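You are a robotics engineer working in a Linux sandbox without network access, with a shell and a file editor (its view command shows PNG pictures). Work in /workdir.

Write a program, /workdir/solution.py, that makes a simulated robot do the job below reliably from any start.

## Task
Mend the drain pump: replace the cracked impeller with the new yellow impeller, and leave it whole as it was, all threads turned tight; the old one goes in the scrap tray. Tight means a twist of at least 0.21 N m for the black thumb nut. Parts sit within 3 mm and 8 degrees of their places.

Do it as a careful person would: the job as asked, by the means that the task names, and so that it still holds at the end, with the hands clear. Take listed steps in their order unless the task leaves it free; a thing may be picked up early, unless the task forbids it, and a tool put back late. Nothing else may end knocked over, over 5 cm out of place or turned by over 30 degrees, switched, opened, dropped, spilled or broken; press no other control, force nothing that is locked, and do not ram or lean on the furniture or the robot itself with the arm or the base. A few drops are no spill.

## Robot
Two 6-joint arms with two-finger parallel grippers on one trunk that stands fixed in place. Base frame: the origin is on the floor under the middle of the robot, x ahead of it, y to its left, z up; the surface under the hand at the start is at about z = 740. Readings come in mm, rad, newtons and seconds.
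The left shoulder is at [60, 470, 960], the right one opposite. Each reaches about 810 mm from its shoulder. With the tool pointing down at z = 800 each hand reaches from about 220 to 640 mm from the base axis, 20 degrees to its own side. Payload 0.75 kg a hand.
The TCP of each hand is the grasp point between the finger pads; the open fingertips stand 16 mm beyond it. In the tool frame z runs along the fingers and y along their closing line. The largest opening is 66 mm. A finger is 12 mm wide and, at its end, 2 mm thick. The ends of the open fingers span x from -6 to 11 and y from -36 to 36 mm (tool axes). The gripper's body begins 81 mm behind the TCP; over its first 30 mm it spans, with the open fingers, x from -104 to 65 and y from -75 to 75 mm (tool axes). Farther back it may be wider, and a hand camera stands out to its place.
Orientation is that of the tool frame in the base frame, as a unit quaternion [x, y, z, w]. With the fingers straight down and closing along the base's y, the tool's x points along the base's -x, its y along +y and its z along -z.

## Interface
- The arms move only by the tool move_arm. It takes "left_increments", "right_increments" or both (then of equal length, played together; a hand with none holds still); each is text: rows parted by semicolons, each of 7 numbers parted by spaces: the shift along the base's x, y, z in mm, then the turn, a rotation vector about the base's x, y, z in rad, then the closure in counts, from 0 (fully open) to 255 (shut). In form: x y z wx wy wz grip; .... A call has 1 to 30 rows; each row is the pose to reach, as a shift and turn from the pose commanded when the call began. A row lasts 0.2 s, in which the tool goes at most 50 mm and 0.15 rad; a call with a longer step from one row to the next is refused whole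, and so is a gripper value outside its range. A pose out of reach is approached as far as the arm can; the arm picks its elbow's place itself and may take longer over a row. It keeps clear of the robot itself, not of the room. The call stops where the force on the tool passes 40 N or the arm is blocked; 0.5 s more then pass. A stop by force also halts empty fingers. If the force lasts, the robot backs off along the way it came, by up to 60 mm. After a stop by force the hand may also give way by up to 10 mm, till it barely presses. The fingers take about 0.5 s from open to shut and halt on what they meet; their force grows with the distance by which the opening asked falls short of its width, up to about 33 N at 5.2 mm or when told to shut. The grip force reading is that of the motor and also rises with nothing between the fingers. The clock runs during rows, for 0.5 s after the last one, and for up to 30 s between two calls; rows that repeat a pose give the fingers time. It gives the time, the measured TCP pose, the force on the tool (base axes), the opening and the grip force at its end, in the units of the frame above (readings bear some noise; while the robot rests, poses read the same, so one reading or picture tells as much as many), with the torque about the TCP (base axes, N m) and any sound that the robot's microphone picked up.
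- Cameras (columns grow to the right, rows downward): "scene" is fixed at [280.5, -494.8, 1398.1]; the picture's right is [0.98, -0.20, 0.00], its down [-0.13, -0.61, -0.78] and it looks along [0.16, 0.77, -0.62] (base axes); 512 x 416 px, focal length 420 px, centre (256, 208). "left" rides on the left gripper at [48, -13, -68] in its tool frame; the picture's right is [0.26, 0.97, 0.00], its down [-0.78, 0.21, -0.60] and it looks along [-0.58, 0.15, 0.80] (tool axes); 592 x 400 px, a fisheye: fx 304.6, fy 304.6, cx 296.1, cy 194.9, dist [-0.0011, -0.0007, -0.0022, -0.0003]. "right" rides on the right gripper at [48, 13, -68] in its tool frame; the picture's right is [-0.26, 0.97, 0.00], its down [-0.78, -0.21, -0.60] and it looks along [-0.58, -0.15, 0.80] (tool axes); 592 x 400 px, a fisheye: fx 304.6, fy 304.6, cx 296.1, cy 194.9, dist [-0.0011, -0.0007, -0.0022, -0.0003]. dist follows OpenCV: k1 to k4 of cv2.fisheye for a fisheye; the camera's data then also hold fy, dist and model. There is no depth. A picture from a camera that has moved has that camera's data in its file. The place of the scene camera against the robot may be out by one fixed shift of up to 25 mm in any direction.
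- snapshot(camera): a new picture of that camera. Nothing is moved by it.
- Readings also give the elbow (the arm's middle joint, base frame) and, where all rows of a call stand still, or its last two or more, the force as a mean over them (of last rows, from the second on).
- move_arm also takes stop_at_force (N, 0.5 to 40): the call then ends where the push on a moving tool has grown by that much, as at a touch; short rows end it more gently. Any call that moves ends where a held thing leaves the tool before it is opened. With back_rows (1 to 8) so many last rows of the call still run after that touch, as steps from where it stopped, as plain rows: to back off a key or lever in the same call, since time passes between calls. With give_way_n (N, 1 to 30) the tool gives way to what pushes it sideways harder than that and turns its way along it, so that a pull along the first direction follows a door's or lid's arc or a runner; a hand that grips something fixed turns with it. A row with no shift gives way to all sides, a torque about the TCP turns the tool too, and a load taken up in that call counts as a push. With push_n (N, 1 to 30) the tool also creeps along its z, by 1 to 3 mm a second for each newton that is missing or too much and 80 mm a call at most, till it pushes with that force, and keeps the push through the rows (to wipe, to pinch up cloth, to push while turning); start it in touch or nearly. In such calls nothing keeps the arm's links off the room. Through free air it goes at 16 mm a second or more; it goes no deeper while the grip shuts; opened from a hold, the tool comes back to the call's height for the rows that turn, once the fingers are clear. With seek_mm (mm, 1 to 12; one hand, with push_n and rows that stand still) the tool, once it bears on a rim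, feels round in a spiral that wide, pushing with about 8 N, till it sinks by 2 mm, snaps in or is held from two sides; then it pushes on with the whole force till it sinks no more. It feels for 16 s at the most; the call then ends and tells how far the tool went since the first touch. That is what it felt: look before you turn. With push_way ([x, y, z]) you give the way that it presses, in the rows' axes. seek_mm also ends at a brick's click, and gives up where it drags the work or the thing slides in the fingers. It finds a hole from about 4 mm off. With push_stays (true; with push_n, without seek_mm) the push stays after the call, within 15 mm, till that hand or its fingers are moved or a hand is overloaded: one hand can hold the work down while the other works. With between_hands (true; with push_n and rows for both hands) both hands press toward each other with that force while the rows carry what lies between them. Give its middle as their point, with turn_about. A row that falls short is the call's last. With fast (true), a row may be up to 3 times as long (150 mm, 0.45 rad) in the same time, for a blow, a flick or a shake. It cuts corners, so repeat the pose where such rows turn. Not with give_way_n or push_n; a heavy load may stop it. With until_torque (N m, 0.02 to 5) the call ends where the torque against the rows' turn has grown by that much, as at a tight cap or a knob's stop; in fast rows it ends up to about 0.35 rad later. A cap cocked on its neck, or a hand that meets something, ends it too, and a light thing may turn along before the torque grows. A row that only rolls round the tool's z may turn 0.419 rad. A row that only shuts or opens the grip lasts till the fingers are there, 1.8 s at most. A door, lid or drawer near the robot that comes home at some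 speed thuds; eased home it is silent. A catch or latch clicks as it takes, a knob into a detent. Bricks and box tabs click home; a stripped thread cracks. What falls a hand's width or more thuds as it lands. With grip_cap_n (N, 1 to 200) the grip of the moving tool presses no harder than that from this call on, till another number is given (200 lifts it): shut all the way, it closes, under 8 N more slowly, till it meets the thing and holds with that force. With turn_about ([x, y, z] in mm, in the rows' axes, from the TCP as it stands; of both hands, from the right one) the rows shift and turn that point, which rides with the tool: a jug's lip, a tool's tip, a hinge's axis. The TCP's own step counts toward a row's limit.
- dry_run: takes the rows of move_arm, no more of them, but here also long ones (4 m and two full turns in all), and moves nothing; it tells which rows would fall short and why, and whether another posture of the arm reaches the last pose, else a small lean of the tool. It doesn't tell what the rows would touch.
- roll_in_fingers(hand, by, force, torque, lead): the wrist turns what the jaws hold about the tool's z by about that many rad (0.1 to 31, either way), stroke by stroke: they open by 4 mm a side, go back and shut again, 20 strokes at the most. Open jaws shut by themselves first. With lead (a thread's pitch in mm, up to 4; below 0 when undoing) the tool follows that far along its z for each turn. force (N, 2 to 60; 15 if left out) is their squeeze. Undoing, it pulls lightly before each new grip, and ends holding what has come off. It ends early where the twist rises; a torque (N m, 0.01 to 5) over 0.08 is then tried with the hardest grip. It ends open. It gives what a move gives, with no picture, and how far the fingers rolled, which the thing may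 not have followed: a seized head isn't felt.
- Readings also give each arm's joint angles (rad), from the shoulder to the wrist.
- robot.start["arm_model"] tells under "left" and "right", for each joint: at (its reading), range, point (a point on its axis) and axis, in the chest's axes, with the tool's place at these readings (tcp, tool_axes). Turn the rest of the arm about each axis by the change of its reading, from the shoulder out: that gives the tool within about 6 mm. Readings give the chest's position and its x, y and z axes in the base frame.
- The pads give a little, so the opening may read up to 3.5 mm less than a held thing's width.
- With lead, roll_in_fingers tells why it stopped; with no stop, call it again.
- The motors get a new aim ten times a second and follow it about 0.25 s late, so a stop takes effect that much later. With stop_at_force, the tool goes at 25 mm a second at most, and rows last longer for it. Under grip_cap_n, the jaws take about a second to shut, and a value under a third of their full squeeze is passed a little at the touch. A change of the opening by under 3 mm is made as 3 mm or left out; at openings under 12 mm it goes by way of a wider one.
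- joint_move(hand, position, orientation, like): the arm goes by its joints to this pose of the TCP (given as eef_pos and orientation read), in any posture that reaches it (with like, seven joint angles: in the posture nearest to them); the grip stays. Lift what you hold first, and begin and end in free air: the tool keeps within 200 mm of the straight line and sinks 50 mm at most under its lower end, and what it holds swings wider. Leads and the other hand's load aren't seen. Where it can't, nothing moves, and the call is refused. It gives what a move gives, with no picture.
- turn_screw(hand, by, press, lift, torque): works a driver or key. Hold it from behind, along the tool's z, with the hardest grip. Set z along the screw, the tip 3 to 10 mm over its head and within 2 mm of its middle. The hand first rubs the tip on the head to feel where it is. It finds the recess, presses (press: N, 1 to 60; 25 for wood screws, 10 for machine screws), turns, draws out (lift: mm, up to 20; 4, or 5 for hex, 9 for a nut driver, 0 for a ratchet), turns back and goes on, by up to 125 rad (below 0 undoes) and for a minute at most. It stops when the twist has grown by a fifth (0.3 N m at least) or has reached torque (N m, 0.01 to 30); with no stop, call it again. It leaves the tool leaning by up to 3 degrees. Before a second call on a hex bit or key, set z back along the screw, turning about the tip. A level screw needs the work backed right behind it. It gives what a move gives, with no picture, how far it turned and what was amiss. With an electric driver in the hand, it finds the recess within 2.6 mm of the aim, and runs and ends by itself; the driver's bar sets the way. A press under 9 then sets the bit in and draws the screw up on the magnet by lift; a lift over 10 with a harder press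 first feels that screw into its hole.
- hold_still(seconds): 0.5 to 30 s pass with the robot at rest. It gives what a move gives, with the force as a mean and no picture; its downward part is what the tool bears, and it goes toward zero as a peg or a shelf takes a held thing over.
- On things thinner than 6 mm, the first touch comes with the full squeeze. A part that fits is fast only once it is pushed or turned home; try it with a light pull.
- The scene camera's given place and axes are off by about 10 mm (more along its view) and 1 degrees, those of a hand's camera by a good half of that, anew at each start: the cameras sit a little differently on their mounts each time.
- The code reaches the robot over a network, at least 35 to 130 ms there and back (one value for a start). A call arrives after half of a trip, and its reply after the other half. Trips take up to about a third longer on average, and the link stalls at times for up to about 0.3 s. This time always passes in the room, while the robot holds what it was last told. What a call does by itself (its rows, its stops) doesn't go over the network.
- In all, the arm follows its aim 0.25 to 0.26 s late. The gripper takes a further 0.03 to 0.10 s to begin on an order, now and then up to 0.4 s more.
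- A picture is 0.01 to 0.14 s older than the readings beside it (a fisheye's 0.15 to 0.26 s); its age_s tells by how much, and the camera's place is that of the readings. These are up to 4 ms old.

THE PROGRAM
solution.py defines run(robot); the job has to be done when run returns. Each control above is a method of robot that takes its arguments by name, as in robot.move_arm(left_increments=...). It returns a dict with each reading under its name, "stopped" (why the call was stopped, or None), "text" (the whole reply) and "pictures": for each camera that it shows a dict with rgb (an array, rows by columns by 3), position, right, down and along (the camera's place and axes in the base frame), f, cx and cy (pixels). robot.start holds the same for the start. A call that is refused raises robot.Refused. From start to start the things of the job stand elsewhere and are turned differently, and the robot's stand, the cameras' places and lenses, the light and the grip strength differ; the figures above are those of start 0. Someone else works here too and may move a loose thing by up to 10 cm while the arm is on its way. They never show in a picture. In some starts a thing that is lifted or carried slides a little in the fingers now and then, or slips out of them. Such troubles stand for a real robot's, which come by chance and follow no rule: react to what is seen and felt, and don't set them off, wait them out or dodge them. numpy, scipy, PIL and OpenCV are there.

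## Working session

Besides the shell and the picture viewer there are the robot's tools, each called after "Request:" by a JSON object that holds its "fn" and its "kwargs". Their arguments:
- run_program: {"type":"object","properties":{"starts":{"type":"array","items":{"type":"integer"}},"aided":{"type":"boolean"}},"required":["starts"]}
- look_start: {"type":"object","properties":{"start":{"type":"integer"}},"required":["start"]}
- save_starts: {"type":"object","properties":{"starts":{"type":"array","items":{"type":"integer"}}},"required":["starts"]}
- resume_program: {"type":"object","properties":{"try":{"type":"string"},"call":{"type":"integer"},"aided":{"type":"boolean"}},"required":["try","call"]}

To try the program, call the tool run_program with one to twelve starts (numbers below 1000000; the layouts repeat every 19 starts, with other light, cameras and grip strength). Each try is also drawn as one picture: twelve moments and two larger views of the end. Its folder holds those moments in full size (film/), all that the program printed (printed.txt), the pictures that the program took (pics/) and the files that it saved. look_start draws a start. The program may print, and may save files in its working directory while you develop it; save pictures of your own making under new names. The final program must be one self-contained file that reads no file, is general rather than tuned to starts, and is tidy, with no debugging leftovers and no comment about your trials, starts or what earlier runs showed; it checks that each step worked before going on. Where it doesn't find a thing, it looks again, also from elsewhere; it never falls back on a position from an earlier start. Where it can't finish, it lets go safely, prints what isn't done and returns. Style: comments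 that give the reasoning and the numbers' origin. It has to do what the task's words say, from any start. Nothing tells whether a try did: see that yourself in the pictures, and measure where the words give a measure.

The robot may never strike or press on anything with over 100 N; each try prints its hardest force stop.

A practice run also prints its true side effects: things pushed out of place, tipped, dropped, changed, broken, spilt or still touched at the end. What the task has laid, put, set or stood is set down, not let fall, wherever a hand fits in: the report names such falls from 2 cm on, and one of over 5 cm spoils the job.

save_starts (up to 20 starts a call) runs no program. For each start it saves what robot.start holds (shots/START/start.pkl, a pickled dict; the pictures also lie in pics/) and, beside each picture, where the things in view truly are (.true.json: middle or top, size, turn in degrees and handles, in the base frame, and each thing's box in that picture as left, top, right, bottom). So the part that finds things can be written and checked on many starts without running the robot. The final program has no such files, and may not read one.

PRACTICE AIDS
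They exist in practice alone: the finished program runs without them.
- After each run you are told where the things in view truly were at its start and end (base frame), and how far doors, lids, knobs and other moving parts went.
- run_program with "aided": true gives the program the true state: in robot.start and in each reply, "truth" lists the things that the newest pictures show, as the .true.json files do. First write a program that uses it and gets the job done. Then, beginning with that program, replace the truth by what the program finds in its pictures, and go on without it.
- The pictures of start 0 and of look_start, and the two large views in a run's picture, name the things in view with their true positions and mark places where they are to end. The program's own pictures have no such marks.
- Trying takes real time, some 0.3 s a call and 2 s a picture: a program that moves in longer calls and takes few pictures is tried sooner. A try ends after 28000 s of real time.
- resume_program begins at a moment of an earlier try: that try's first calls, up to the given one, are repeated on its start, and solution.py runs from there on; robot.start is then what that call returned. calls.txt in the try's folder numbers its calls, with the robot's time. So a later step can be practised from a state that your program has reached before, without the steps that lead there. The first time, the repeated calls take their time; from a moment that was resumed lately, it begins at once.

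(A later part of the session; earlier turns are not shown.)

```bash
            if not solid.traced or not len(edges):
                continue
            a, b = solid.points[edges[:, 0]], solid.points[edges[:, 1]]
            length = np.linalg.norm(pic.project(a) - pic.project(b), axis=1).clip(1e-6, 800)
            ends = np.cumsum(length)
            at = np.arange(2, ends[-1], 4)
            i = np.searchsorted(ends, at)
            t = ((ends[i] - at) / length[i])[:, None]
            out = unit(np.cross(a[i], b[i]))
            out *= -np.sign(out @ solid.points.mean(0))[:, None]
            rows.append(np.column_stack([a[i] * t + b[i] * (1 - t), unit(b[i] - a[i]), out, np.full(len(i), k)]))
        rows = np.vstack(rows)
        P, along, out, own = rows[:, :3], rows[:, 3:6], rows[:, 6:9], rows[:, 9]
        uv = pic.project(P)
        normal = unit(pic.project(P + 0.1 * along) - uv)[:, ::-1] * [1, -1]
        normal *= np.sign(((pic.project(P + 0.1 * out) - uv) * normal).sum(1))[:, None]
        # An edge is of use where nothing hides it and each side keeps its colour for 2 px.
        solids = body + self.others + self.blind
        depth, which = cast(solids, pic.rays(np.vstack([uv + d * normal for d in (-2, -0.7, 0.7, 2.5)])))
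        depth, which = depth.reshape(4, -1), which.reshape(4, -1)
        colour = paints(solids)[which]
        step = colour[1] - colour[2]
        ok = (which[1] == own) & (colour[0] == colour[1]).all(1) & (colour[2] == colour[3]).all(1)
        ok &= (np.linalg.norm(step, axis=1) > 35) & (depth[2] > np.linalg.norm(P, axis=1) - 3) & pic.inside(uv, 5)
        return apply(inv(T), P[ok]), uv[ok], normal[ok], step[ok]

    def edges(self, x, reach):
        """The outline's points with the pixels where the picture has that step, and how clear it is (0 to 1)."""
        P, uv, normal, step = self.outline(x)
        if not len(P):
            return P, uv, normal, np.zeros(0)
        s = np.arange(-reach - 1, reach + 1.01, 0.5)
        line, along = uv[:, None] + s[:, None] * normal[:, None], normal[:, None, ::-1] * [1, -1]
        profile = sum(sample(self.picture.colours, line + d * along) for d in (-1, 0, 1)) / 3
        weight = step * [0.5, 1, 1]                             # shadows change brightness more than hue
        value = np.einsum('nsc,nc->ns', profile, weight / (weight * step).sum(1, keepdims=True))
        drop, s = value[:, :-4] - value[:, 4:], s[2:-2]
        peak = (drop[:, 1:-1] >= drop[:, :-2]) & (drop[:, 1:-1] > drop[:, 2:])
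        i = np.where(peak, drop[:, 1:-1] * (1 - 0.5 * (s[1:-1] / reach) ** 2), -1).argmax(1) + 1
        n = np.arange(len(i))
        a, b, c = drop[n, i - 1], drop[n, i], drop[n, i + 1]
        found = peak[n, i - 1] & (b > 0.1)
        shift = np.where(found, s[i] + 0.25 * (a - c) / np.minimum(a - 2 * b + c, -1e-6), 0)
        return P, uv + shift[:, None] * normal, normal, np.where(found, np.minimum(b / 0.3, 1), 0)

    def patch(self, x, count=700, rim=12):
        """Points on the body and on a rim around it, with the tones expected there."""
        pic, T = self.picture, self.place(x)
        body = moved(self.body, T)
        uv = pic.project(np.vstack([s.points for s in body]))
        rim = min(rim, 0.2 * np.ptp(uv, axis=0).max())
        low, high = np.maximum(uv.min(0) - rim, 0), np.minimum(uv.max(0) + rim, pic.size)
        if (high - low).min() < 6:
            return None
        d = np.sqrt(np.prod(high - low) / count)
        grid = np.stack(np.meshgrid(np.arange(low[0], high[0], d), np.arange(low[1], high[1], d)), -1)
        rays, solids = pic.rays(grid.reshape(-1, 2)), body + self.others
        depth, which = cast(solids, rays)
        own = (which >= 0) & (which < len(body))
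        if own.sum() < 10:
            return None
        kernel = np.ones((2 * int(np.ceil(rim / d)) + 1,) * 2, np.uint8)
        keep = cv2.dilate(own.reshape(grid.shape[:2]).astype(np.uint8), kernel).ravel() > 0
        P = rays * np.where(own, depth, np.median(depth[own]))[:, None]
        return apply(inv(T), P[keep]), tones(paints(solids)[which[keep]], PAINT['bench'][0])

    def search(self, x, root, rounds=7, count=200):
        """Coarse match of coloured areas by the cross-entropy method; root is a square root of x's covariance."""
        pic = self.picture
        mask = pic.covered(self.blind)
        bench = ~mask & (pic.colours[..., 1] < -0.08 * pic.colours[..., 0])
        level = np.median(pic.colours[..., 0][bench if bench.sum() > 500 else ~mask])
        seen = np.dstack([tones(pic.colours, level), mask.astype(np.float32)])
        # However many unknowns there are, a pose has six directions: search along those only.
        T = self.place(x)
        effect = np.column_stack([gap(self.place(x + d / 100), T) * [1, 1, 1, 50, 50, 50] for d in root.T])
        basis = root @ np.linalg.svd(effect, full_matrices=False)[2].T
        rng, mean, cov = np.random.default_rng(0), np.zeros(basis.shape[1]), np.eye(basis.shape[1])
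        for k in range(rounds):
            if k % 2 == 0:
                patch = self.patch(x + basis @ mean)
                if patch is None:
                    return x, np.inf
            z = rng.multivariate_normal(mean, cov, count * (3 if k == 0 else 1))
            z[0] = mean
            uv = pic.project(np.stack([apply(self.place(x + basis @ v), patch[0]) for v in z]))
            got = sample(cv2.GaussianBlur(seen, (0, 0), max(1.0, 4 - k)), uv)
            unseen = np.maximum(got[..., 2], ~pic.inside(uv, 0))
            miss = np.minimum(((got[..., :2] - patch[1]) ** 2).sum(-1), 2)
            cost = ((1 - unseen) * miss + 0.7 * unseen).mean(1) + 0.002 * (z ** 2).sum(1)
            best = z[np.argsort(cost)[:16]]
            mean = best[:5].mean(0)
            cov = (best - mean).T @ (best - mean) / len(best) + 0.1 * cov
        return x + basis @ mean, cost.min()


class Fit:
    """Moves the unknowns from start till the views' outlines lie on the pictures' edges.

    mean and root give what was known before. The result is x with its covariance, the
    number of outline points that matched within a pixel, and their share of all.
    """

    def __init__(self, views, start, mean, root, reaches):
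        z, eye = np.linalg.solve(root, start - mean), np.eye(len(mean))
        for reach in reaches:
            found = [(view, *view.edges(mean + root @ z, reach)) for view in views]

            def misses(z):
                return np.concatenate([((view.picture.project(apply(view.place(mean + root @ z), P)) - uv) * n).sum(1)
                                       for view, P, uv, n, _ in found])

            clear, miss = np.concatenate([f[-1] for f in found]), misses(z)
            J = np.column_stack([(misses(z + d / 1000) - miss) * 1000 for d in eye])
            step = 0 * z
            for scale in reach / np.array([2, 3, 4, 5]):        # outliers count less and less
                w = clear / (1 + ((miss + J @ step) / max(scale, 0.5)) ** 2) / max(1.0, reach / 2) ** 2
                information = J.T @ (J * w[:, None]) + eye
                step = -np.linalg.solve(information, J.T @ (w * miss) + z)
            z = z + step
        matched = (clear > 0) & (np.abs(miss + J @ step) < 1)
        self.x, self.cov = mean + root @ z, root @ np.linalg.inv(information) @ root.T
        self.count, self.share = matched.sum(), matched.sum() / max(1, len(matched))
        self.surprise = np.linalg.norm(z)


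class Belief:
    """One Gaussian over named groups of unknowns, so that a picture of one thing corrects the others too."""

    def __init__(self):
        self.mean, self.cov, self.slots = np.zeros(0), np.zeros((0, 0)), {}

    def __getitem__(self, name):
        return self.mean[self.slots[name]]

    def forget(self, name, sigma, keep=0.0):
        """Lets a group fall back toward zero with this spread; keep is the part that stays."""
        if name not in self.slots:
            self.slots[name] = len(self.mean) + np.arange(len(sigma))
            self.mean, self.cov = np.pad(self.mean, (0, len(sigma))), np.pad(self.cov, (0, len(sigma)))
        i = self.slots[name]
        self.mean[i] *= keep
        self.cov[i] *= keep
        self.cov[:, i] *= keep
        self.cov[i, i] += (1 - keep ** 2) * np.square(sigma)

    def loosen(self, name, sigma):
        self.cov[self.slots[name], self.slots[name]] += np.square(sigma)

    def part(self, names):
        """Numbers, mean and square root of the covariance of these groups."""
        i = np.concatenate([self.slots[name] for name in names])
        return i, self.mean[i], np.linalg.cholesky(self.cov[np.ix_(i, i)])

    def absorb(self, i, fit):
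        before = self.cov[np.ix_(i, i)]
        gain = np.linalg.solve(before, self.cov[i]).T
        self.mean += gain @ (fit.x - self.mean[i])
        self.cov += gain @ (fit.cov - before) @ gain.T
        self.cov = (self.cov + self.cov.T) / 2


EOF
cat > 50_arm.py <<'EOF'
# ----------------------------------------------------------------------------- the arms

JOINTS = [0, 1, 3, 4, 5, 6]            # the third of the seven readings is a dummy
OPEN = 66.0
MM_PER_RAD = np.array([1, 1, 1, 200, 200, 200.0])      # a turn weighs as it moves the tool, 200 mm from the wrist
# Half the friction band: how far a joint's command must lead before the joint follows (measured).
BAND = np.array([5, 13, 16, 4.5, 4.5, 5.5]) / 1000
# The readings' errors act like offsets of the six joints, a shift, and a small rest that is local to a posture.
LASTING_ERROR = [0.02, 0.01, 0.015, 0.045, 0.03, 0.045, 4, 4, 6]
LOCAL_ERROR = [0.5, 0.5, 0.5, 0.002, 0.002, 0.002]
# The left hand camera in tool axes, as the pictures' data give it; the right one is its mirror image.
MOUNT = pose([48.8, -11.9, -67.4], squared_up([[0.2563, -0.7758, -0.5765], [0.9666, 0.2059, 0.1527], [0.0002, -0.5964, 0.8027]]))


class Chain:
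    """An arm's kinematics, from robot.start['arm_model']."""

    def __init__(self, model, chest):
        self.zero, self.range = np.array(model['at'])[JOINTS], np.array(model['range'])[JOINTS]
        self.axes = unit(np.array(model['axis'])[JOINTS]) @ chest[:3, :3].T
        self.points = apply(chest, np.array(model['point'])[JOINTS])
        self.tool = chest @ pose(model['tcp'], squared_up(np.array(model['tool_axes']).T))
        self.shoulder = self.points[1]
        self.hand_length = np.linalg.norm(self.tool[:3, 3] - self.points[4])
        self.stretch = np.linalg.norm(self.points[2] - self.points[1]) + np.linalg.norm(self.points[4] - self.points[2])

    def forward(self, q):
        """The tool's pose and its Jacobian."""
        T, axes, points = np.eye(4), [], []
        for axis, point, angle in zip(self.axes, self.points, q - self.zero):
            axes.append(T[:3, :3] @ axis)
            points.append(apply(T, point))
            R = turn(axis * angle)
            T = T @ pose(point - R @ point, R)
        T = T @ self.tool
        return T, np.vstack([np.cross(axes, T[:3, 3] - np.array(points)).T, np.transpose(axes)])

    def inverse(self, T, q, hold=0.0):
        """Joint angles for pose T, next to q; hold (mm per rad) keeps them near q where T says little."""
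        seed = q = np.array(q, float)
        for _ in range(40):
            F, J = self.forward(q)
            J = J * MM_PER_RAD[:, None]
            step = np.linalg.solve(J.T @ J + np.eye(6) * (9 + hold ** 2), J.T @ (gap(T, F) * MM_PER_RAD) + hold ** 2 * (seed - q))
            q = q + step / max(1, np.abs(step).max() / 0.3)
            if np.abs(step).max() < 2e-5:
                break
        return q

    def slack(self, T):
        """How far the wrist stays inside the arm's full stretch at this tool pose."""
        return self.stretch - np.linalg.norm(T[:3, 3] - self.hand_length * T[:3, 2] - self.shoulder)

    def posture(self, T):
        """Joint angles for pose T with the elbow up and the last joint within half a turn of its middle."""
        def bearing(p):
            return np.arctan2(*(p - self.shoulder)[1::-1])

        q = np.array([0, 0.5, 1.3, 0, 1.35, 0])               # hand down at mid reach
        q[0] = self.zero[0] + self.axes[0, 2] * wrap(bearing(T[:3, 3]) - bearing(self.points[4]))
        F, J = self.forward(q)
        q[5] = rotvec(T[:3, :3] @ F[:3, :3].T) @ J[3:, 5]
        q = self.inverse(T, q)
        q[5] = wrap(q[5])
        return q


class Arm:
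    """Moves a hand to true poses, making up for the readings' errors and the joints' friction."""

    def __init__(self, robot, side, belief):
        self.robot, self.side, self.belief = robot, side, belief
        start = robot.start
        self.chain = Chain(start['arm_model'][side], pose(start['chest position'], squared_up(np.transpose(start['chest axes']))))
        self.mount = MOUNT if side == 'left' else np.diag([1, -1, 1, 1.0]) @ MOUNT @ np.diag([-1, 1, 1, 1.0])
        self.eye = self.mount                                   # where the camera truly sits
        self.lasting, self.local = side + ' lasting', side + ' local'
        belief.forget(self.lasting, LASTING_ERROR)
        belief.forget(self.local, LOCAL_ERROR)
        self.grip, self.held = 0, None
        self.take(start)
        self.lose_track()
        self.last_seen = self.read

    def take(self, reply):
        side = self.side
        self.reply = reply
        self.read = pose(reply[side + '_eef_pos'], Rotation.from_quat(reply[side + '_orientation']).as_matrix())
        self.q = self.chain.inverse(self.read, np.array(reply[side + '_joint angles'])[JOINTS], hold=80)
        self.width = reply[side + '_gripper_width']
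        self.force, self.torque = np.array(reply[side + '_force']), np.array(reply[side + '_torque'])
        return reply

    def lose_track(self):
        """After a stop or a move of the robot's own making, the commanded pose is known only to be near the tool."""
        self.command, self.bias, self.trust = self.read, np.zeros(6), np.zeros(6)

    def error_map(self, q):
        """Matrix from the lasting and local errors to the tool's shift and turn in this posture."""
        return np.hstack([self.chain.forward(q)[1], np.eye(6)[:, :3], np.eye(6)])

    def error(self, q):
        return self.error_map(q) @ np.r_[self.belief[self.lasting], self.belief[self.local]]

    @property
    def tool(self):
        """The tool's true pose."""
        return offset(self.read, self.error(self.q))

    def joints_for(self, T, seed=None):
        """The joint readings at which the tool is truly at T."""
        q = self.chain.posture(T) if seed is None else seed
        for _ in range(2):
            q = self.chain.inverse(offset(T, -self.error(q)), q)
        return q

    def play(self, poses, grips=None, **options):
        """Sends commanded poses as rows, in as many calls as they need; False if a call ended early."""
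        grips = grips or [self.grip] * len(poses)
        # 16 rows turn 2.4 rad at most, so their rotation vectors never wrap around.
        size = 30 if max(np.linalg.norm(gap(T, self.command)[3:]) for T in poses) < 2.4 else 16
        for k in range(0, len(poses), size):
            rows = '; '.join('%.2f %.2f %.2f %.5f %.5f %.5f %d' % (*gap(T, self.command), grip)
                             for T, grip in zip(poses[k:k + size], grips[k:]))
            reply = self.take(self.robot.move_arm(**{self.side + '_increments': rows}, **options))
            self.command, self.grip = poses[k:k + size][-1], grips[k:k + size][-1]
            if reply['stopped'] or 'out of reach' in reply['text'] or 'push_n' in options:
                self.lose_track()
                return not reply['stopped']
        return True

    def follow(self, path, rest=0, extra=None, **options):
        """Takes the joints along a path, leading each by its friction band in the way that it goes."""
        start, lead = self.q, self.chain.inverse(self.command, self.q) - self.q - self.bias
        poses, way, anchor = [self.command], np.zeros(6), self.q
        for q in path:
            moving = np.abs(q - anchor) > 0.0007                # less than the readings' noise isn't worth a start
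            way, anchor = np.where(moving, np.sign(q - anchor), way), np.where(moving, q, anchor)
            T = self.chain.forward(anchor + self.bias + np.where(way, way * BAND, lead) + (0 if extra is None else extra))[0]
            step = gap(T, poses[-1])
            n = int(np.ceil(max(np.linalg.norm(step[:3]) / 48, np.linalg.norm(step[3:]) / 0.145, 1e-6)))
            poses += [offset(poses[-1], step * k / n) for k in range(1, n + 1)]
        command = poses[-1]
        done = self.play(poses[1:] + poses[-1:] * rest, **options)
        if self.command is command:
            # A joint that has followed shows where its band's edge is; one that hasn't needs more lead.
            surplus = self.chain.inverse(command, self.q) - self.q - self.bias - way * BAND
            stuck = (way != 0) & (np.abs(self.q - start) < 0.0007) & (np.abs(anchor - start) < 0.02)
            self.bias += np.where(stuck, way * np.minimum(np.abs(surplus) + 0.001, 0.005), np.abs(way) * surplus * np.where(self.trust, 0.6, 1.0))
            self.trust = np.maximum(self.trust, np.abs(way) * ~stuck)
        return done

    def line(self, T, step=40.0, near=False):
        """Joint path on which the TCP goes straight to T while the joints share out the turn."""
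        goal = self.joints_for(T, self.q if near else None)
        A, B = self.chain.forward(self.q)[0], self.chain.forward(goal)[0]
        n = int(np.ceil(max(np.linalg.norm(B[:3, 3] - A[:3, 3]) / step, np.abs(goal - self.q).max() / 0.125,
                            np.linalg.norm(gap(B, A)[3:]) / 0.125, 1e-6)))
        path = []
        for t in np.arange(1, n) / n:
            q = self.q + t * (goal - self.q)
            between = pose(A[:3, 3] + t * (B[:3, 3] - A[:3, 3]), self.chain.forward(q)[0][:3, :3])
            path.append(self.chain.inverse(between, q) if self.chain.slack(between) > 3 else q)
        return path + [goal]

    def go(self, T, step=40.0, near=False, **options):
        return self.follow(self.line(T, step, near), **options)

    def settle(self, T, point=(0, 0, 0), within=0.5, height=1.5, twist=0.012, tries=6):
        """Corrects till this point of the tool is in its place; the wrist, with the least friction, does the finest part."""
        for _ in range(tries):
            miss = apply(T, point) - apply(self.tool, point)
            spin = gap(T, self.tool)[3:]
            posed = abs(miss[2]) < height and np.linalg.norm(spin[:2]) < 0.02
            if posed and abs(spin[2]) < twist and np.linalg.norm(miss[:2]) < within:
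                return True
            if posed and np.linalg.norm(miss[:2]) < 2.5:
                J = self.chain.forward(self.q)[1][:, 3:]
                J = np.vstack([(J[:3] + np.cross(J[3:].T, T[:3, :3] @ point).T)[:2], J[5]])
                goal = self.q + np.r_[0, 0, 0, np.linalg.solve(J, np.r_[miss[:2], spin[2]])]
            else:
                goal = self.joints_for(T, self.q)
            if not self.follow([goal], rest=1):
                return False
        return False

    def jaws(self, opening, **options):
        """Opens or shuts the jaws to this width without moving the arm."""
        self.play([self.command] * 2, [int(round(255 * (1 - opening / OPEN)))] * 2, **options)

    def snapshot(self):
        """A picture and the tool's pose as read. The wait lets the picture, up to 0.26 s old, catch up."""
        self.take(self.robot.hold_still(seconds=0.5))
        picture = Picture(self.robot.snapshot(camera=self.side)['pictures'][self.side])
        travel = np.linalg.norm(gap(self.read, self.last_seen) * MM_PER_RAD)
        self.belief.forget(self.local, LOCAL_ERROR, keep=0.9 * np.exp(-travel / 80))
        self.last_seen = self.read
        return picture

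    def calibrate(self):
        """Finds where the camera truly sits from the fingers' outlines at three openings."""
        def place(x):
            return inv(pose(x[:3]) @ self.mount @ pose(R=turn(x[3:])))

        views = []
        for opening in (20, 42, OPEN):
            self.jaws(opening)
            picture = self.snapshot()
            views.append(View(picture, fingers(self.width), place))
        mean, root = np.zeros(6), np.diag([5, 5, 5, 0.01, 0.01, 0.01])
        fit = Fit(views, views[-1].search(mean, root)[0], mean, root, (20, 12, 8, 5, 3, 2, 2))
        if fit.share < 0.75:
            return False
        self.eye = inv(place(fit.x))
        return True


EOF
cat > 60_world.py <<'EOF'
# ----------------------------------------------------------------------------- what is where

class Thing:
    """A body whose pose is kept on the bench (on is None), on another thing or in a hand."""

    def __init__(self, name, solids, belief):
        self.name, self.solids, self.belief = name, solids, belief
        self.on, self.base, self.seated = None, None, False

    def put(self, on, base, sigma):
        self.on, self.base, self.seated = on, base, False
        self.belief.forget(self.name, sigma)

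    @property
    def known(self):
        return self.base is not None

    @property
    def local(self):
        return self.base @ nudge(self.belief[self.name])

    @property
    def pose(self):
        frame = np.eye(4) if self.on is None else self.on.tool if isinstance(self.on, Arm) else self.on.pose
        return frame @ self.local

    @property
    def xy(self):
        return self.pose[:2, 3]


def standing(shift, spin):
    """Spread of a pose that is unsure on the bench but upright."""
    return [shift, shift, 0.2, 0.002, 0.002, spin]


class World:
    def __init__(self, robot):
        self.robot, self.belief = robot, Belief()
        self.left, self.right = Arm(robot, 'left', self.belief), Arm(robot, 'right', self.belief)
        self.pump = Thing('pump', PUMP, self.belief)
        self.housing = Thing('pump housing', HOUSING, self.belief)
        self.nuts = [Thing(name + ' thumb nut', NUT, self.belief) for name in ('first', 'second')]
        self.old = Thing('cracked impeller', impeller('brown'), self.belief)
        self.new = Thing('yellow impeller', impeller('yellow'), self.belief)
        self.things = [self.pump, self.housing, *self.nuts, self.old, self.new]

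    def seat(self, part, place):
        part.put(self.pump, place, [0.1] * 3 + [0.001] * 3)
        part.seated = True

    def measure(self, arm, picture, thing, wide=False, need=0.6):
        """Fits a thing to a hand's picture and, if it matches, corrects the belief. Gives the fit or None."""
        group = [t for t in self.things if t is thing or (t.on is thing and t.seated)]
        body = [s for t in group for s in (t.solids if t is thing else moved(t.solids, t.local))]
        to_camera = inv(arm.tool @ arm.eye)
        rest = [t for t in self.things if t.known and t not in group]
        others = [s for t in rest if t.on is not arm for s in moved(t.solids, to_camera @ t.pose)]
        blind = moved(fingers(arm.width), inv(arm.eye))
        blind += [s for t in rest if t.on is arm for s in moved(t.solids, to_camera @ t.pose)]
        if thing.on is arm:
            names = [thing.name]

            def place(x):
                return inv(arm.eye) @ thing.base @ nudge(x)
        else:
            stack = [thing] if thing.on is None else [thing.on, thing]
            names = [arm.lasting, arm.local] + [t.name for t in stack]
            error_map, read = arm.error_map(arm.q), picture.given @ inv(arm.mount)

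            def place(x):
                T = inv(offset(read, error_map @ x[:15]) @ arm.eye)
                for t, part in zip(stack, x[15:].reshape(-1, 6)):
                    T = T @ t.base @ nudge(part)
                return T
        i, mean, root = self.belief.part(names)
        view = View(picture, body, place, others, blind)
        start = view.search(mean, root)[0] if wide else mean
        fit = Fit([view], start, mean, root, (8, 5, 3, 2, 2) if wide else (6, 4, 3, 2, 2))
        if fit.share < need or fit.count < 15:
            return None if wide else self.measure(arm, picture, thing, True, need)
        self.belief.absorb(i, fit)
        return fit


EOF
cd ..; cat > harness.py <<'EOF'
# development only: logs calls, saves overlays and checkpoints
import pickle, os, sys, time
np.set_printoptions(precision=2, suppress=True, linewidth=200)
_LOG=open('log.txt','w')
def log(*a): print(*a,file=_LOG,flush=True)
class Spy:
    def __init__(s,robot,n=0): s._r=robot; s.start=robot.start; s.Refused=robot.Refused; s.n=n; s.truth=robot.start.get('truth'); s.clock=0
    def __getattr__(s,name):
        f=getattr(s._r,name)
        def call(**kw):
            s.n+=1; r=f(**kw)
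            s.clock=r.get('clock',s.clock)
            if r.get('truth'): s.truth=r['truth']
            if name=='snapshot':
                s.last=r['pictures'][kw['camera']]; return r
            if name=='hold_still': return r
            extra=[l for l in r['text'].split('\n') if not l.startswith(('left_','right_','chest','clock','left joints allow','right joints allow','truth'))]
            side=kw.get('hand') or ('right' if 'right_increments' in kw else 'left')
            o={k:v for k,v in kw.items() if 'increments' not in k}
            if name!='dry_run': log(f"  #{s.n} {s.clock:.1f} {name} {side[0]} {o or ''} p{r[side+'_eef_pos']} w{r[side+'_gripper_width']} g{r[side+'_grasp_force']} F{r[side+'_force']} T{r[side+'_torque']}",r['stopped'] or '',extra or '')
            return r
        return call
_Pinit=Picture.__init__
def _pi(self,data): _Pinit(self,data); self.data=data; self.n=SPY.n if 'SPY' in globals() else 0
Picture.__init__=_pi
_Finit=Fit.__init__
_cnt=[0]
def overlay(view,x,sc=2):
    pic=view.picture; im=cv2.resize(((pic.data['rgb']/255)**0.75*255).astype(np.uint8),None,fx=sc,fy=sc,interpolation=cv2.INTER_CUBIC)
    P,uv,n,w=view.edges(x,2); q=pic.project(apply(view.place(x),P)); r=((q-uv)*n).sum(1)
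    for a,b,c in zip(q,w,r): cv2.circle(im,tuple(np.round(((a+.5)*sc-.5)*8).astype(int)),8,(255,0,0) if b==0 else (0,255,0) if abs(c)<1 else (255,0,255),-1,cv2.LINE_AA,3)
    return im[:,:,::-1]
def _fi(self,views,start,mean,root,reaches,*a,**k):
    _Finit(self,views,start,mean,root,reaches,*a,**k); _cnt[0]+=1
    os.makedirs('fit',exist_ok=True); name='fit/%04d_%03d'%(views[-1].picture.n,_cnt[0])
    if os.environ.get('NOFIT')!='1':
        cv2.imwrite(name+'.jpg',overlay(views[-1],self.x),[1,88])
    self.name=name; self.T=views[-1].place(self.x)
    log(f'    {name} share {self.share:.2f} n {self.count} surprise {self.surprise:.1f}')
Fit.__init__=_fi
_meas=World.measure
def _m(self,arm,picture,thing,*a,**k):
    before=inv(arm.tool)@thing.pose
    fit=_meas(self,arm,picture,thing,*a,**k)
    after=inv(arm.tool)@thing.pose
    if fit is not None and not hasattr(fit,'logged'):
        fit.logged=1; g=gap(after,before)
        log('    meas',thing.name,'change',g[:3],np.degrees(g[3:]),'at',thing.pose[:3,3],np.degrees(rotvec(thing.pose)),*(['in hand',after[:3,3],np.degrees(rotvec(after[:3,:3]@DOWN))] if thing.on is arm else []))
        os.makedirs('obs',exist_ok=True)
        pickle.dump(dict(pic=picture.data,thing=thing.name,eye=arm.eye,width=arm.width,q=arm.q,tool=arm.tool,held=arm.held and arm.held.name,
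            poses={t.name:inv(arm.tool@arm.eye)@t.pose for t in self.things if t.known},seated=[t.name for t in self.things if t.seated]),open('obs/'+fit.name[4:]+'.pkl','wb'))
    elif fit is None: log('    meas',thing.name,'FAILED')
    return fit
World.measure=_m
class _P(pickle.Pickler):
    def persistent_id(s,o):
        if isinstance(o,Spy): return 'robot'
        if isinstance(o,type) and globals().get(o.__name__) is o and o.__module__==Spy.__module__: return 'cls:'+o.__name__
class _U(pickle.Unpickler):
    def persistent_load(s,p): return SPY if p=='robot' else globals()[p[4:]]
    def find_class(s,m,n):
        return globals()[n] if n in globals() and isinstance(globals()[n],type) else super().find_class(m,n)
def checkpoint(w,tag):
    log(f'== checkpoint {tag} call {SPY.n} t {SPY.clock}')
    try:
        with open(f'ck_{tag}.pkl','wb') as f: _P(f).dump((SPY.n,w))
    except Exception as e: log('checkpoint failed',e)
def restore(path):
    n,w=_U(open(path,'rb')).load(); SPY.n=n; return w
def spy(robot):
    global SPY
    SPY=Spy(robot); return SPY
def say(arm,tag,T=None):
    g=gap(arm.tool,T if T is not None else pose(R=DOWN)); log(tag,'tool' if T is None else 'miss',g[:3],np.degrees(g[3:]),'bias',arm.bias*1000)
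EOF
cat > mk.sh <<'EOF'
#!/bin/bash
# usage: mk.sh exp.py  -> dev solution;  mk.sh -> final solution
cd /workdir/dev
if [ -n "$1" ]; then cat src/[0-8]*.py harness.py $1 > ../solution.py; else cat src/*.py > ../solution.py; fi
python3 -m py_compile ../solution.py
EOF
chmod +x mk.sh; cat > e1.py <<'EOF'
def run(robot):
    robot=spy(robot)
    T={t['name']:t for t in robot.start['truth']}
    w=World(robot); L,R=w.left,w.right
    w.pump.put(None,upright(np.r_[np.array(T['pump housing']['centre'][:2])-[16,0],740]),standing(10,0.05))
    w.seat(w.housing,pose([0,0,78]))
    for n,s in zip(w.nuts,STUDS): w.seat(n,pose([*s,108]))
    R.go(pose([300,-330,1000],DOWN))
    L.go(pose([330,440,980],DOWN))
    log(L.calibrate(),gap(L.eye,L.mount))
    P=w.pump.pose
    for d,Rm in (([-40,20,200],DOWN),([-20,60,170],turn([0,0,-0.7])@DOWN),([-70,0,170],turn([0,-0.25,0])@DOWN)):
        G=P@pose(d,Rm); L.go(G); say(L,'go',G); w.measure(L,L.snapshot(),w.pump,True)
    log('err',np.degrees(w.belief['left lasting'][:6]),w.belief['left lasting'][6:])
    G=w.nuts[0].pose@pose([0,0,18+25],DOWN)
    L.jaws(42)
    L.go(G); say(L,'go',G); w.measure(L,L.snapshot(),w.pump)
    G=w.nuts[0].pose@pose([0,0,18+25],DOWN)
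    log(L.settle(G)); say(L,'settle',G)
    G=w.nuts[0].pose@pose([0,0,19],DOWN)
    L.go(G,step=8,near=True); say(L,'go',G); w.measure(L,L.snapshot(),w.pump); say(L,'seen',G)
    G=w.nuts[0].pose@pose([0,0,19],DOWN)
    log(L.settle(G)); say(L,'settle',G)
    checkpoint(w,'a')
    L.jaws(0); say(L,'shut',G); w.measure(L,L.snapshot(),w.pump); say(L,'seen',G)
    L.jaws(36)
    for i in range(4):
        L.take(robot.roll_in_fingers(hand='left',by=-12,force=25,lead=-1.0)); L.lose_track(); say(L,'rolled',G)
        log(L.reply['left_joint angles'],[k for k in L.reply if not k.startswith(('left_','right_','chest'))])
        robot.snapshot(camera='left'); robot.snapshot(camera='scene')
        if L.width<30: break
EOF
./mk.sh e1.py
```

```text
(no output)
```

Request:
{"fn": "run_program", "kwargs": {"starts": [4], "aided": true}}

```text
start 4: the program ran to its end; ended at 166 s after 49 calls; force stops 0; side effects: drain housing is still touched; drain nut0 is still touched; picture: runs/007_start4/film.png
truly, at the start (base frame, mm): yellow impeller middle [367.0, 51.0, 754.0], turned 63.0 degrees; pump housing middle [506.0, 200.0, 846.0], turned -90.0 degrees; black thumb nut middle [478.0, 254.0, 856.0], turned -90.0 degrees; black thumb nut middle [478.0, 146.0, 856.0], turned -90.0 degrees; drain scrap top [428.0, -159.0, 744.0], turned -90.0 degrees; scrap tray middle [428.0, -159.0, 755.0], turned -90.0 degrees
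truly, at the end (base frame, mm): yellow impeller middle [367.0, 51.0, 754.0], turned 63.0 degrees; pump housing middle [507.0, 200.0, 846.0], turned -91.0 degrees; black thumb nut middle [478.0, 254.0, 857.0], turned -21.0 degrees; black thumb nut middle [478.0, 146.0, 856.0], turned -91.0 degrees; drain scrap top [428.0, -159.0, 744.0], turned -90.0 degrees; pump leaflet middle [802.0, 220.0, 873.0], turned -77.0 degrees; scrap tray middle [428.0, -159.0, 755.0], turned -90.0 degrees
```

```bash
cat > /workdir/dev/last.sh <<'EOF'
#!/bin/bash
cd /workdir/runs; echo /workdir/runs/$(ls -d */ | tail -1)
EOF
chmod +x /workdir/dev/last.sh; cd $(/workdir/dev/last.sh); pwd; cat log.txt | cut -c1-420
```

```text
/workdir/runs/007_start4
  #1 3.0 move_arm r  p[297.6, -332.1, 1006.7] w66.1 g0.2 F[4.0, 3.5, 0.6] T[0.04, 0.11, -0.07]  
  #2 4.6 move_arm l  p[326.3, 442.8, 981.8] w66.1 g0.1 F[6.5, -2.2, 1.9] T[0.06, 0.05, 0.05]  
  #3 5.8 move_arm l  p[326.0, 442.8, 981.2] w20.3 g0.1 F[4.2, -1.9, 1.8] T[-0.02, 0.09, 0.06]  
  #6 8.1 move_arm l  p[326.0, 442.8, 981.2] w41.5 g0.0 F[3.7, -1.0, -0.8] T[-0.02, 0.04, 0.07]  
  #9 10.4 move_arm l  p[326.0, 442.8, 981.2] w66.1 g0.1 F[2.7, -2.0, -0.3] T[-0.04, -0.07, 0.06]  
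    fit/0011_001 share 0.95 n 522 surprise 2.6
True [ 2.75 -8.96 -3.95  0.   -0.01  0.01]
  #12 13.8 move_arm l  p[447.3, 215.6, 931.4] w66.1 g0.0 F[-6.6, 5.6, -1.2] T[-0.05, -0.02, -0.06]  
go miss [-2.7 -4.4 -8.6] [ 0.46  0.11 -0.34] bias [  2.49   8.06 -14.45   1.85   3.02   2.11]
    fit/0014_002 share 0.98 n 330 surprise 1.4
    meas pump change [-5.51  7.84 -0.13] [-1.77 -1.4  -2.69] at [487.16 196.78 740.  ] [ 0.01 -0.01  2.01]
  #15 17.3 move_arm l  p[470.9, 264.6, 902.6] w66.1 g0.1 F[1.4, -0.9, 2.9] T[0.0, 0.09, 0.08]  
go miss [-2.12 -0.11 -7.  ] [-0.09  1.04  0.01] bias [  3.57   0.98 -17.95  -4.19   4.59   5.02]
    fit/0017_003 share 0.94 n 284 surprise 1.7
    meas pump change [-2.48  0.61 -0.72] [-0.01  0.01 -0.02] at [488.05 196.81 740.  ] [ 0.02 -0.02 -0.03]
  #18 21.1 move_arm l  p[421.7, 200.0, 910.4] w66.1 g0.0 F[6.7, -5.6, -2.0] T[0.0, 0.06, -0.07]  
go miss [-1.03 -0.61 -1.18] [ 0.28 -0.47 -0.22] bias [ -0.31   1.6  -22.35   3.2    9.29  -0.6 ]
    fit/0020_004 share 0.86 n 278 surprise 1.6
    meas pump change [0.25 0.02 0.64] [ 0.03 -0.12 -0.03] at [488.33 196.74 740.  ] [ 0.03 -0.05 -0.17]
err [-0.45  0.22 -0.04  2.29 -0.01 -3.9 ] [0.27 0.52 2.05]
  #21 23.8 move_arm l  p[422.5, 200.4, 910.6] w42.0 g0.0 F[6.1, -3.9, -0.5] T[0.01, 0.04, -0.04]  
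  #22 24.9 move_arm l  p[479.8, 254.1, 891.9] w42.0 g0.0 F[-7.8, 2.2, -0.8] T[0.05, -0.08, 0.05]  
go miss [2.06 0.85 1.46] [-0.35 -0.34  0.53] bias [  2.61   3.27 -22.09   1.32  12.42  -2.51]
    fit/0024_005 share 0.92 n 339 surprise 1.0
    meas pump change [-0.33  0.2  -0.1 ] [-0.02  0.07 -0.03] at [488.33 196.8  740.  ] [ 0.04 -0.05 -0.24]
  #25 27.1 move_arm l  p[479.0, 253.5, 892.4] w42.0 g0.0 F[-7.9, 5.2, -0.9] T[0.09, -0.11, 0.08]  
  #26 28.1 move_arm l  p[477.8, 252.8, 887.5] w42.0 g0.0 F[8.4, -3.7, -0.5] T[0.0, 0.1, -0.07]  
  #27 29.1 move_arm l  p[480.5, 250.3, 894.1] w42.0 g0.1 F[0.9, -0.4, -3.5] T[0.08, 0.03, -0.12]  
  #28 30.1 move_arm l  p[477.2, 255.6, 887.6] w42.0 g0.1 F[7.5, -6.0, -1.3] T[0.0, 0.1, 0.12]  
  #29 31.1 move_arm l  p[480.3, 252.8, 892.7] w42.0 g0.1 F[-7.4, 4.3, -0.6] T[0.01, -0.06, -0.11]  
  #30 32.0 move_arm l  p[476.5, 253.5, 888.9] w42.0 g0.0 F[8.1, -4.0, 0.3] T[0.05, 0.05, 0.05]  
False
settle miss [-1.92 -0.01 -1.93] [-0.06  0.47  0.15] bias [ -1.88  -2.44 -22.63   1.42  11.61  -4.3 ]
  #31 33.2 move_arm l  p[476.8, 254.6, 865.8] w42.0 g0.0 F[1.1, -1.0, 2.7] T[-0.01, 0.07, 0.02]  
go miss [-1.63  1.32 -1.07] [ 0.12 -0.02 -0.39] bias [ -1.88   0.25 -29.63   2.57  15.51  -0.44]
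    fit/0033_006 share 0.88 n 358 surprise 0.9
    meas pump change [ 0.17 -0.17 -0.06] [ 0.05 -0.01 -0.04] at [488.39 196.74 740.  ] [ 0.04 -0.05 -0.2 ]
seen miss [-1.19  1.28 -1.09] [ 0.17 -0.   -0.38] bias [ -1.88   0.25 -29.63   2.57  15.51  -0.44]
  #34 35.5 move_arm l  p[478.0, 252.7, 864.4] w42.0 g0.0 F[0.7, 1.4, 2.2] T[0.06, -0.02, -0.11]  
  #35 36.5 move_arm l  p[481.2, 252.8, 870.1] w42.0 g0.0 F[-7.5, 5.0, 0.4] T[-0.08, -0.04, 0.09]  
  #36 37.5 move_arm l  p[475.9, 253.8, 864.9] w42.0 g0.1 F[8.4, -4.0, -1.6] T[0.08, -0.02, 0.05]  
  #37 38.5 move_arm l  p[481.2, 251.5, 871.2] w42.0 g0.1 F[-1.0, 0.5, -3.0] T[-0.01, 0.09, 0.01]  
  #38 39.5 move_arm l  p[473.0, 254.4, 863.9] w42.0 g0.1 F[1.2, -1.4, 2.9] T[0.03, -0.03, -0.07]  
  #39 40.5 move_arm l  p[483.6, 252.3, 870.3] w42.0 g0.0 F[-7.2, 4.9, 1.2] T[-0.05, 0.02, 0.0]  
False
settle miss [ 5.52 -0.85  3.4 ] [-0.28 -0.7  -0.34] bias [ -1.97  -0.92 -17.02   2.52  10.57   0.94]
== checkpoint a call 39 t 40.5
  #40 41.7 move_arm l  p[483.9, 253.2, 870.2] w26.7 g32.7 F[-7.9, 2.6, 0.4] T[0.09, -0.05, 0.04]  
shut miss [5.82 0.05 3.29] [-0.16 -0.7  -0.46] bias [ -1.97  -0.92 -17.02   2.52  10.57   0.94]
    fit/0042_007 share 0.86 n 319 surprise 0.7
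    meas pump change [-0.14  0.03 -0.13] [ 0.01  0.   -0.02] at [488.44 196.73 740.  ] [ 0.04 -0.05 -0.19]
seen miss [ 5.73 -0.03  3.17] [-0.15 -0.7  -0.46] bias [ -1.97  -0.92 -17.02   2.52  10.57   0.94]
  #43 43.9 move_arm l  p[484.2, 253.3, 870.3] w35.7 g0.1 F[-7.5, 3.3, -0.4] T[-0.02, 0.05, 0.0]  
  #44 141.4 roll_in_fingers l {'hand': 'left', 'by': -12, 'force': 25, 'lead': -1.0} p[479.7, 256.4, 844.9] w65.5 g0.0 F[-3.2, 1.8, 1.0] T[0.01, -0.08, -0.14]  ['fingers rolled: -1.082', 'strokes: 5']
rolled miss [  1.64   3.29 -22.  ] [  0.26   0.78 144.94] bias [0. 0. 0. 0. 0. 0.]
[0.48, 0.543, 0.0, 1.518, -0.026, 1.077, 3.06] ['stopped', 'text', 'clock', 'fingers rolled', 'strokes', 'truth', 'pictures']
  #47 166.1 roll_in_fingers l {'hand': 'left', 'by': -12, 'force': 25, 'lead': -1.0} p[477.6, 253.4, 843.5] w21.2 g22.7 F[-3.1, -0.3, -0.6] T[0.2, -0.19, 0.03] the arm has no room for the strokes ['fingers rolled: -0.052', 'strokes: 3', 'stopped: the arm has no room for the strokes']
rolled miss [ -0.36   0.25 -23.26] [  0.51   2.31 145.44] bias [0. 0. 0. 0. 0. 0.]
[0.48, 0.543, 0.0, 1.524, -0.003, 1.072, 3.058] ['stopped', 'text', 'clock', 'fingers rolled', 'strokes', 'truth', 'pictures']
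```

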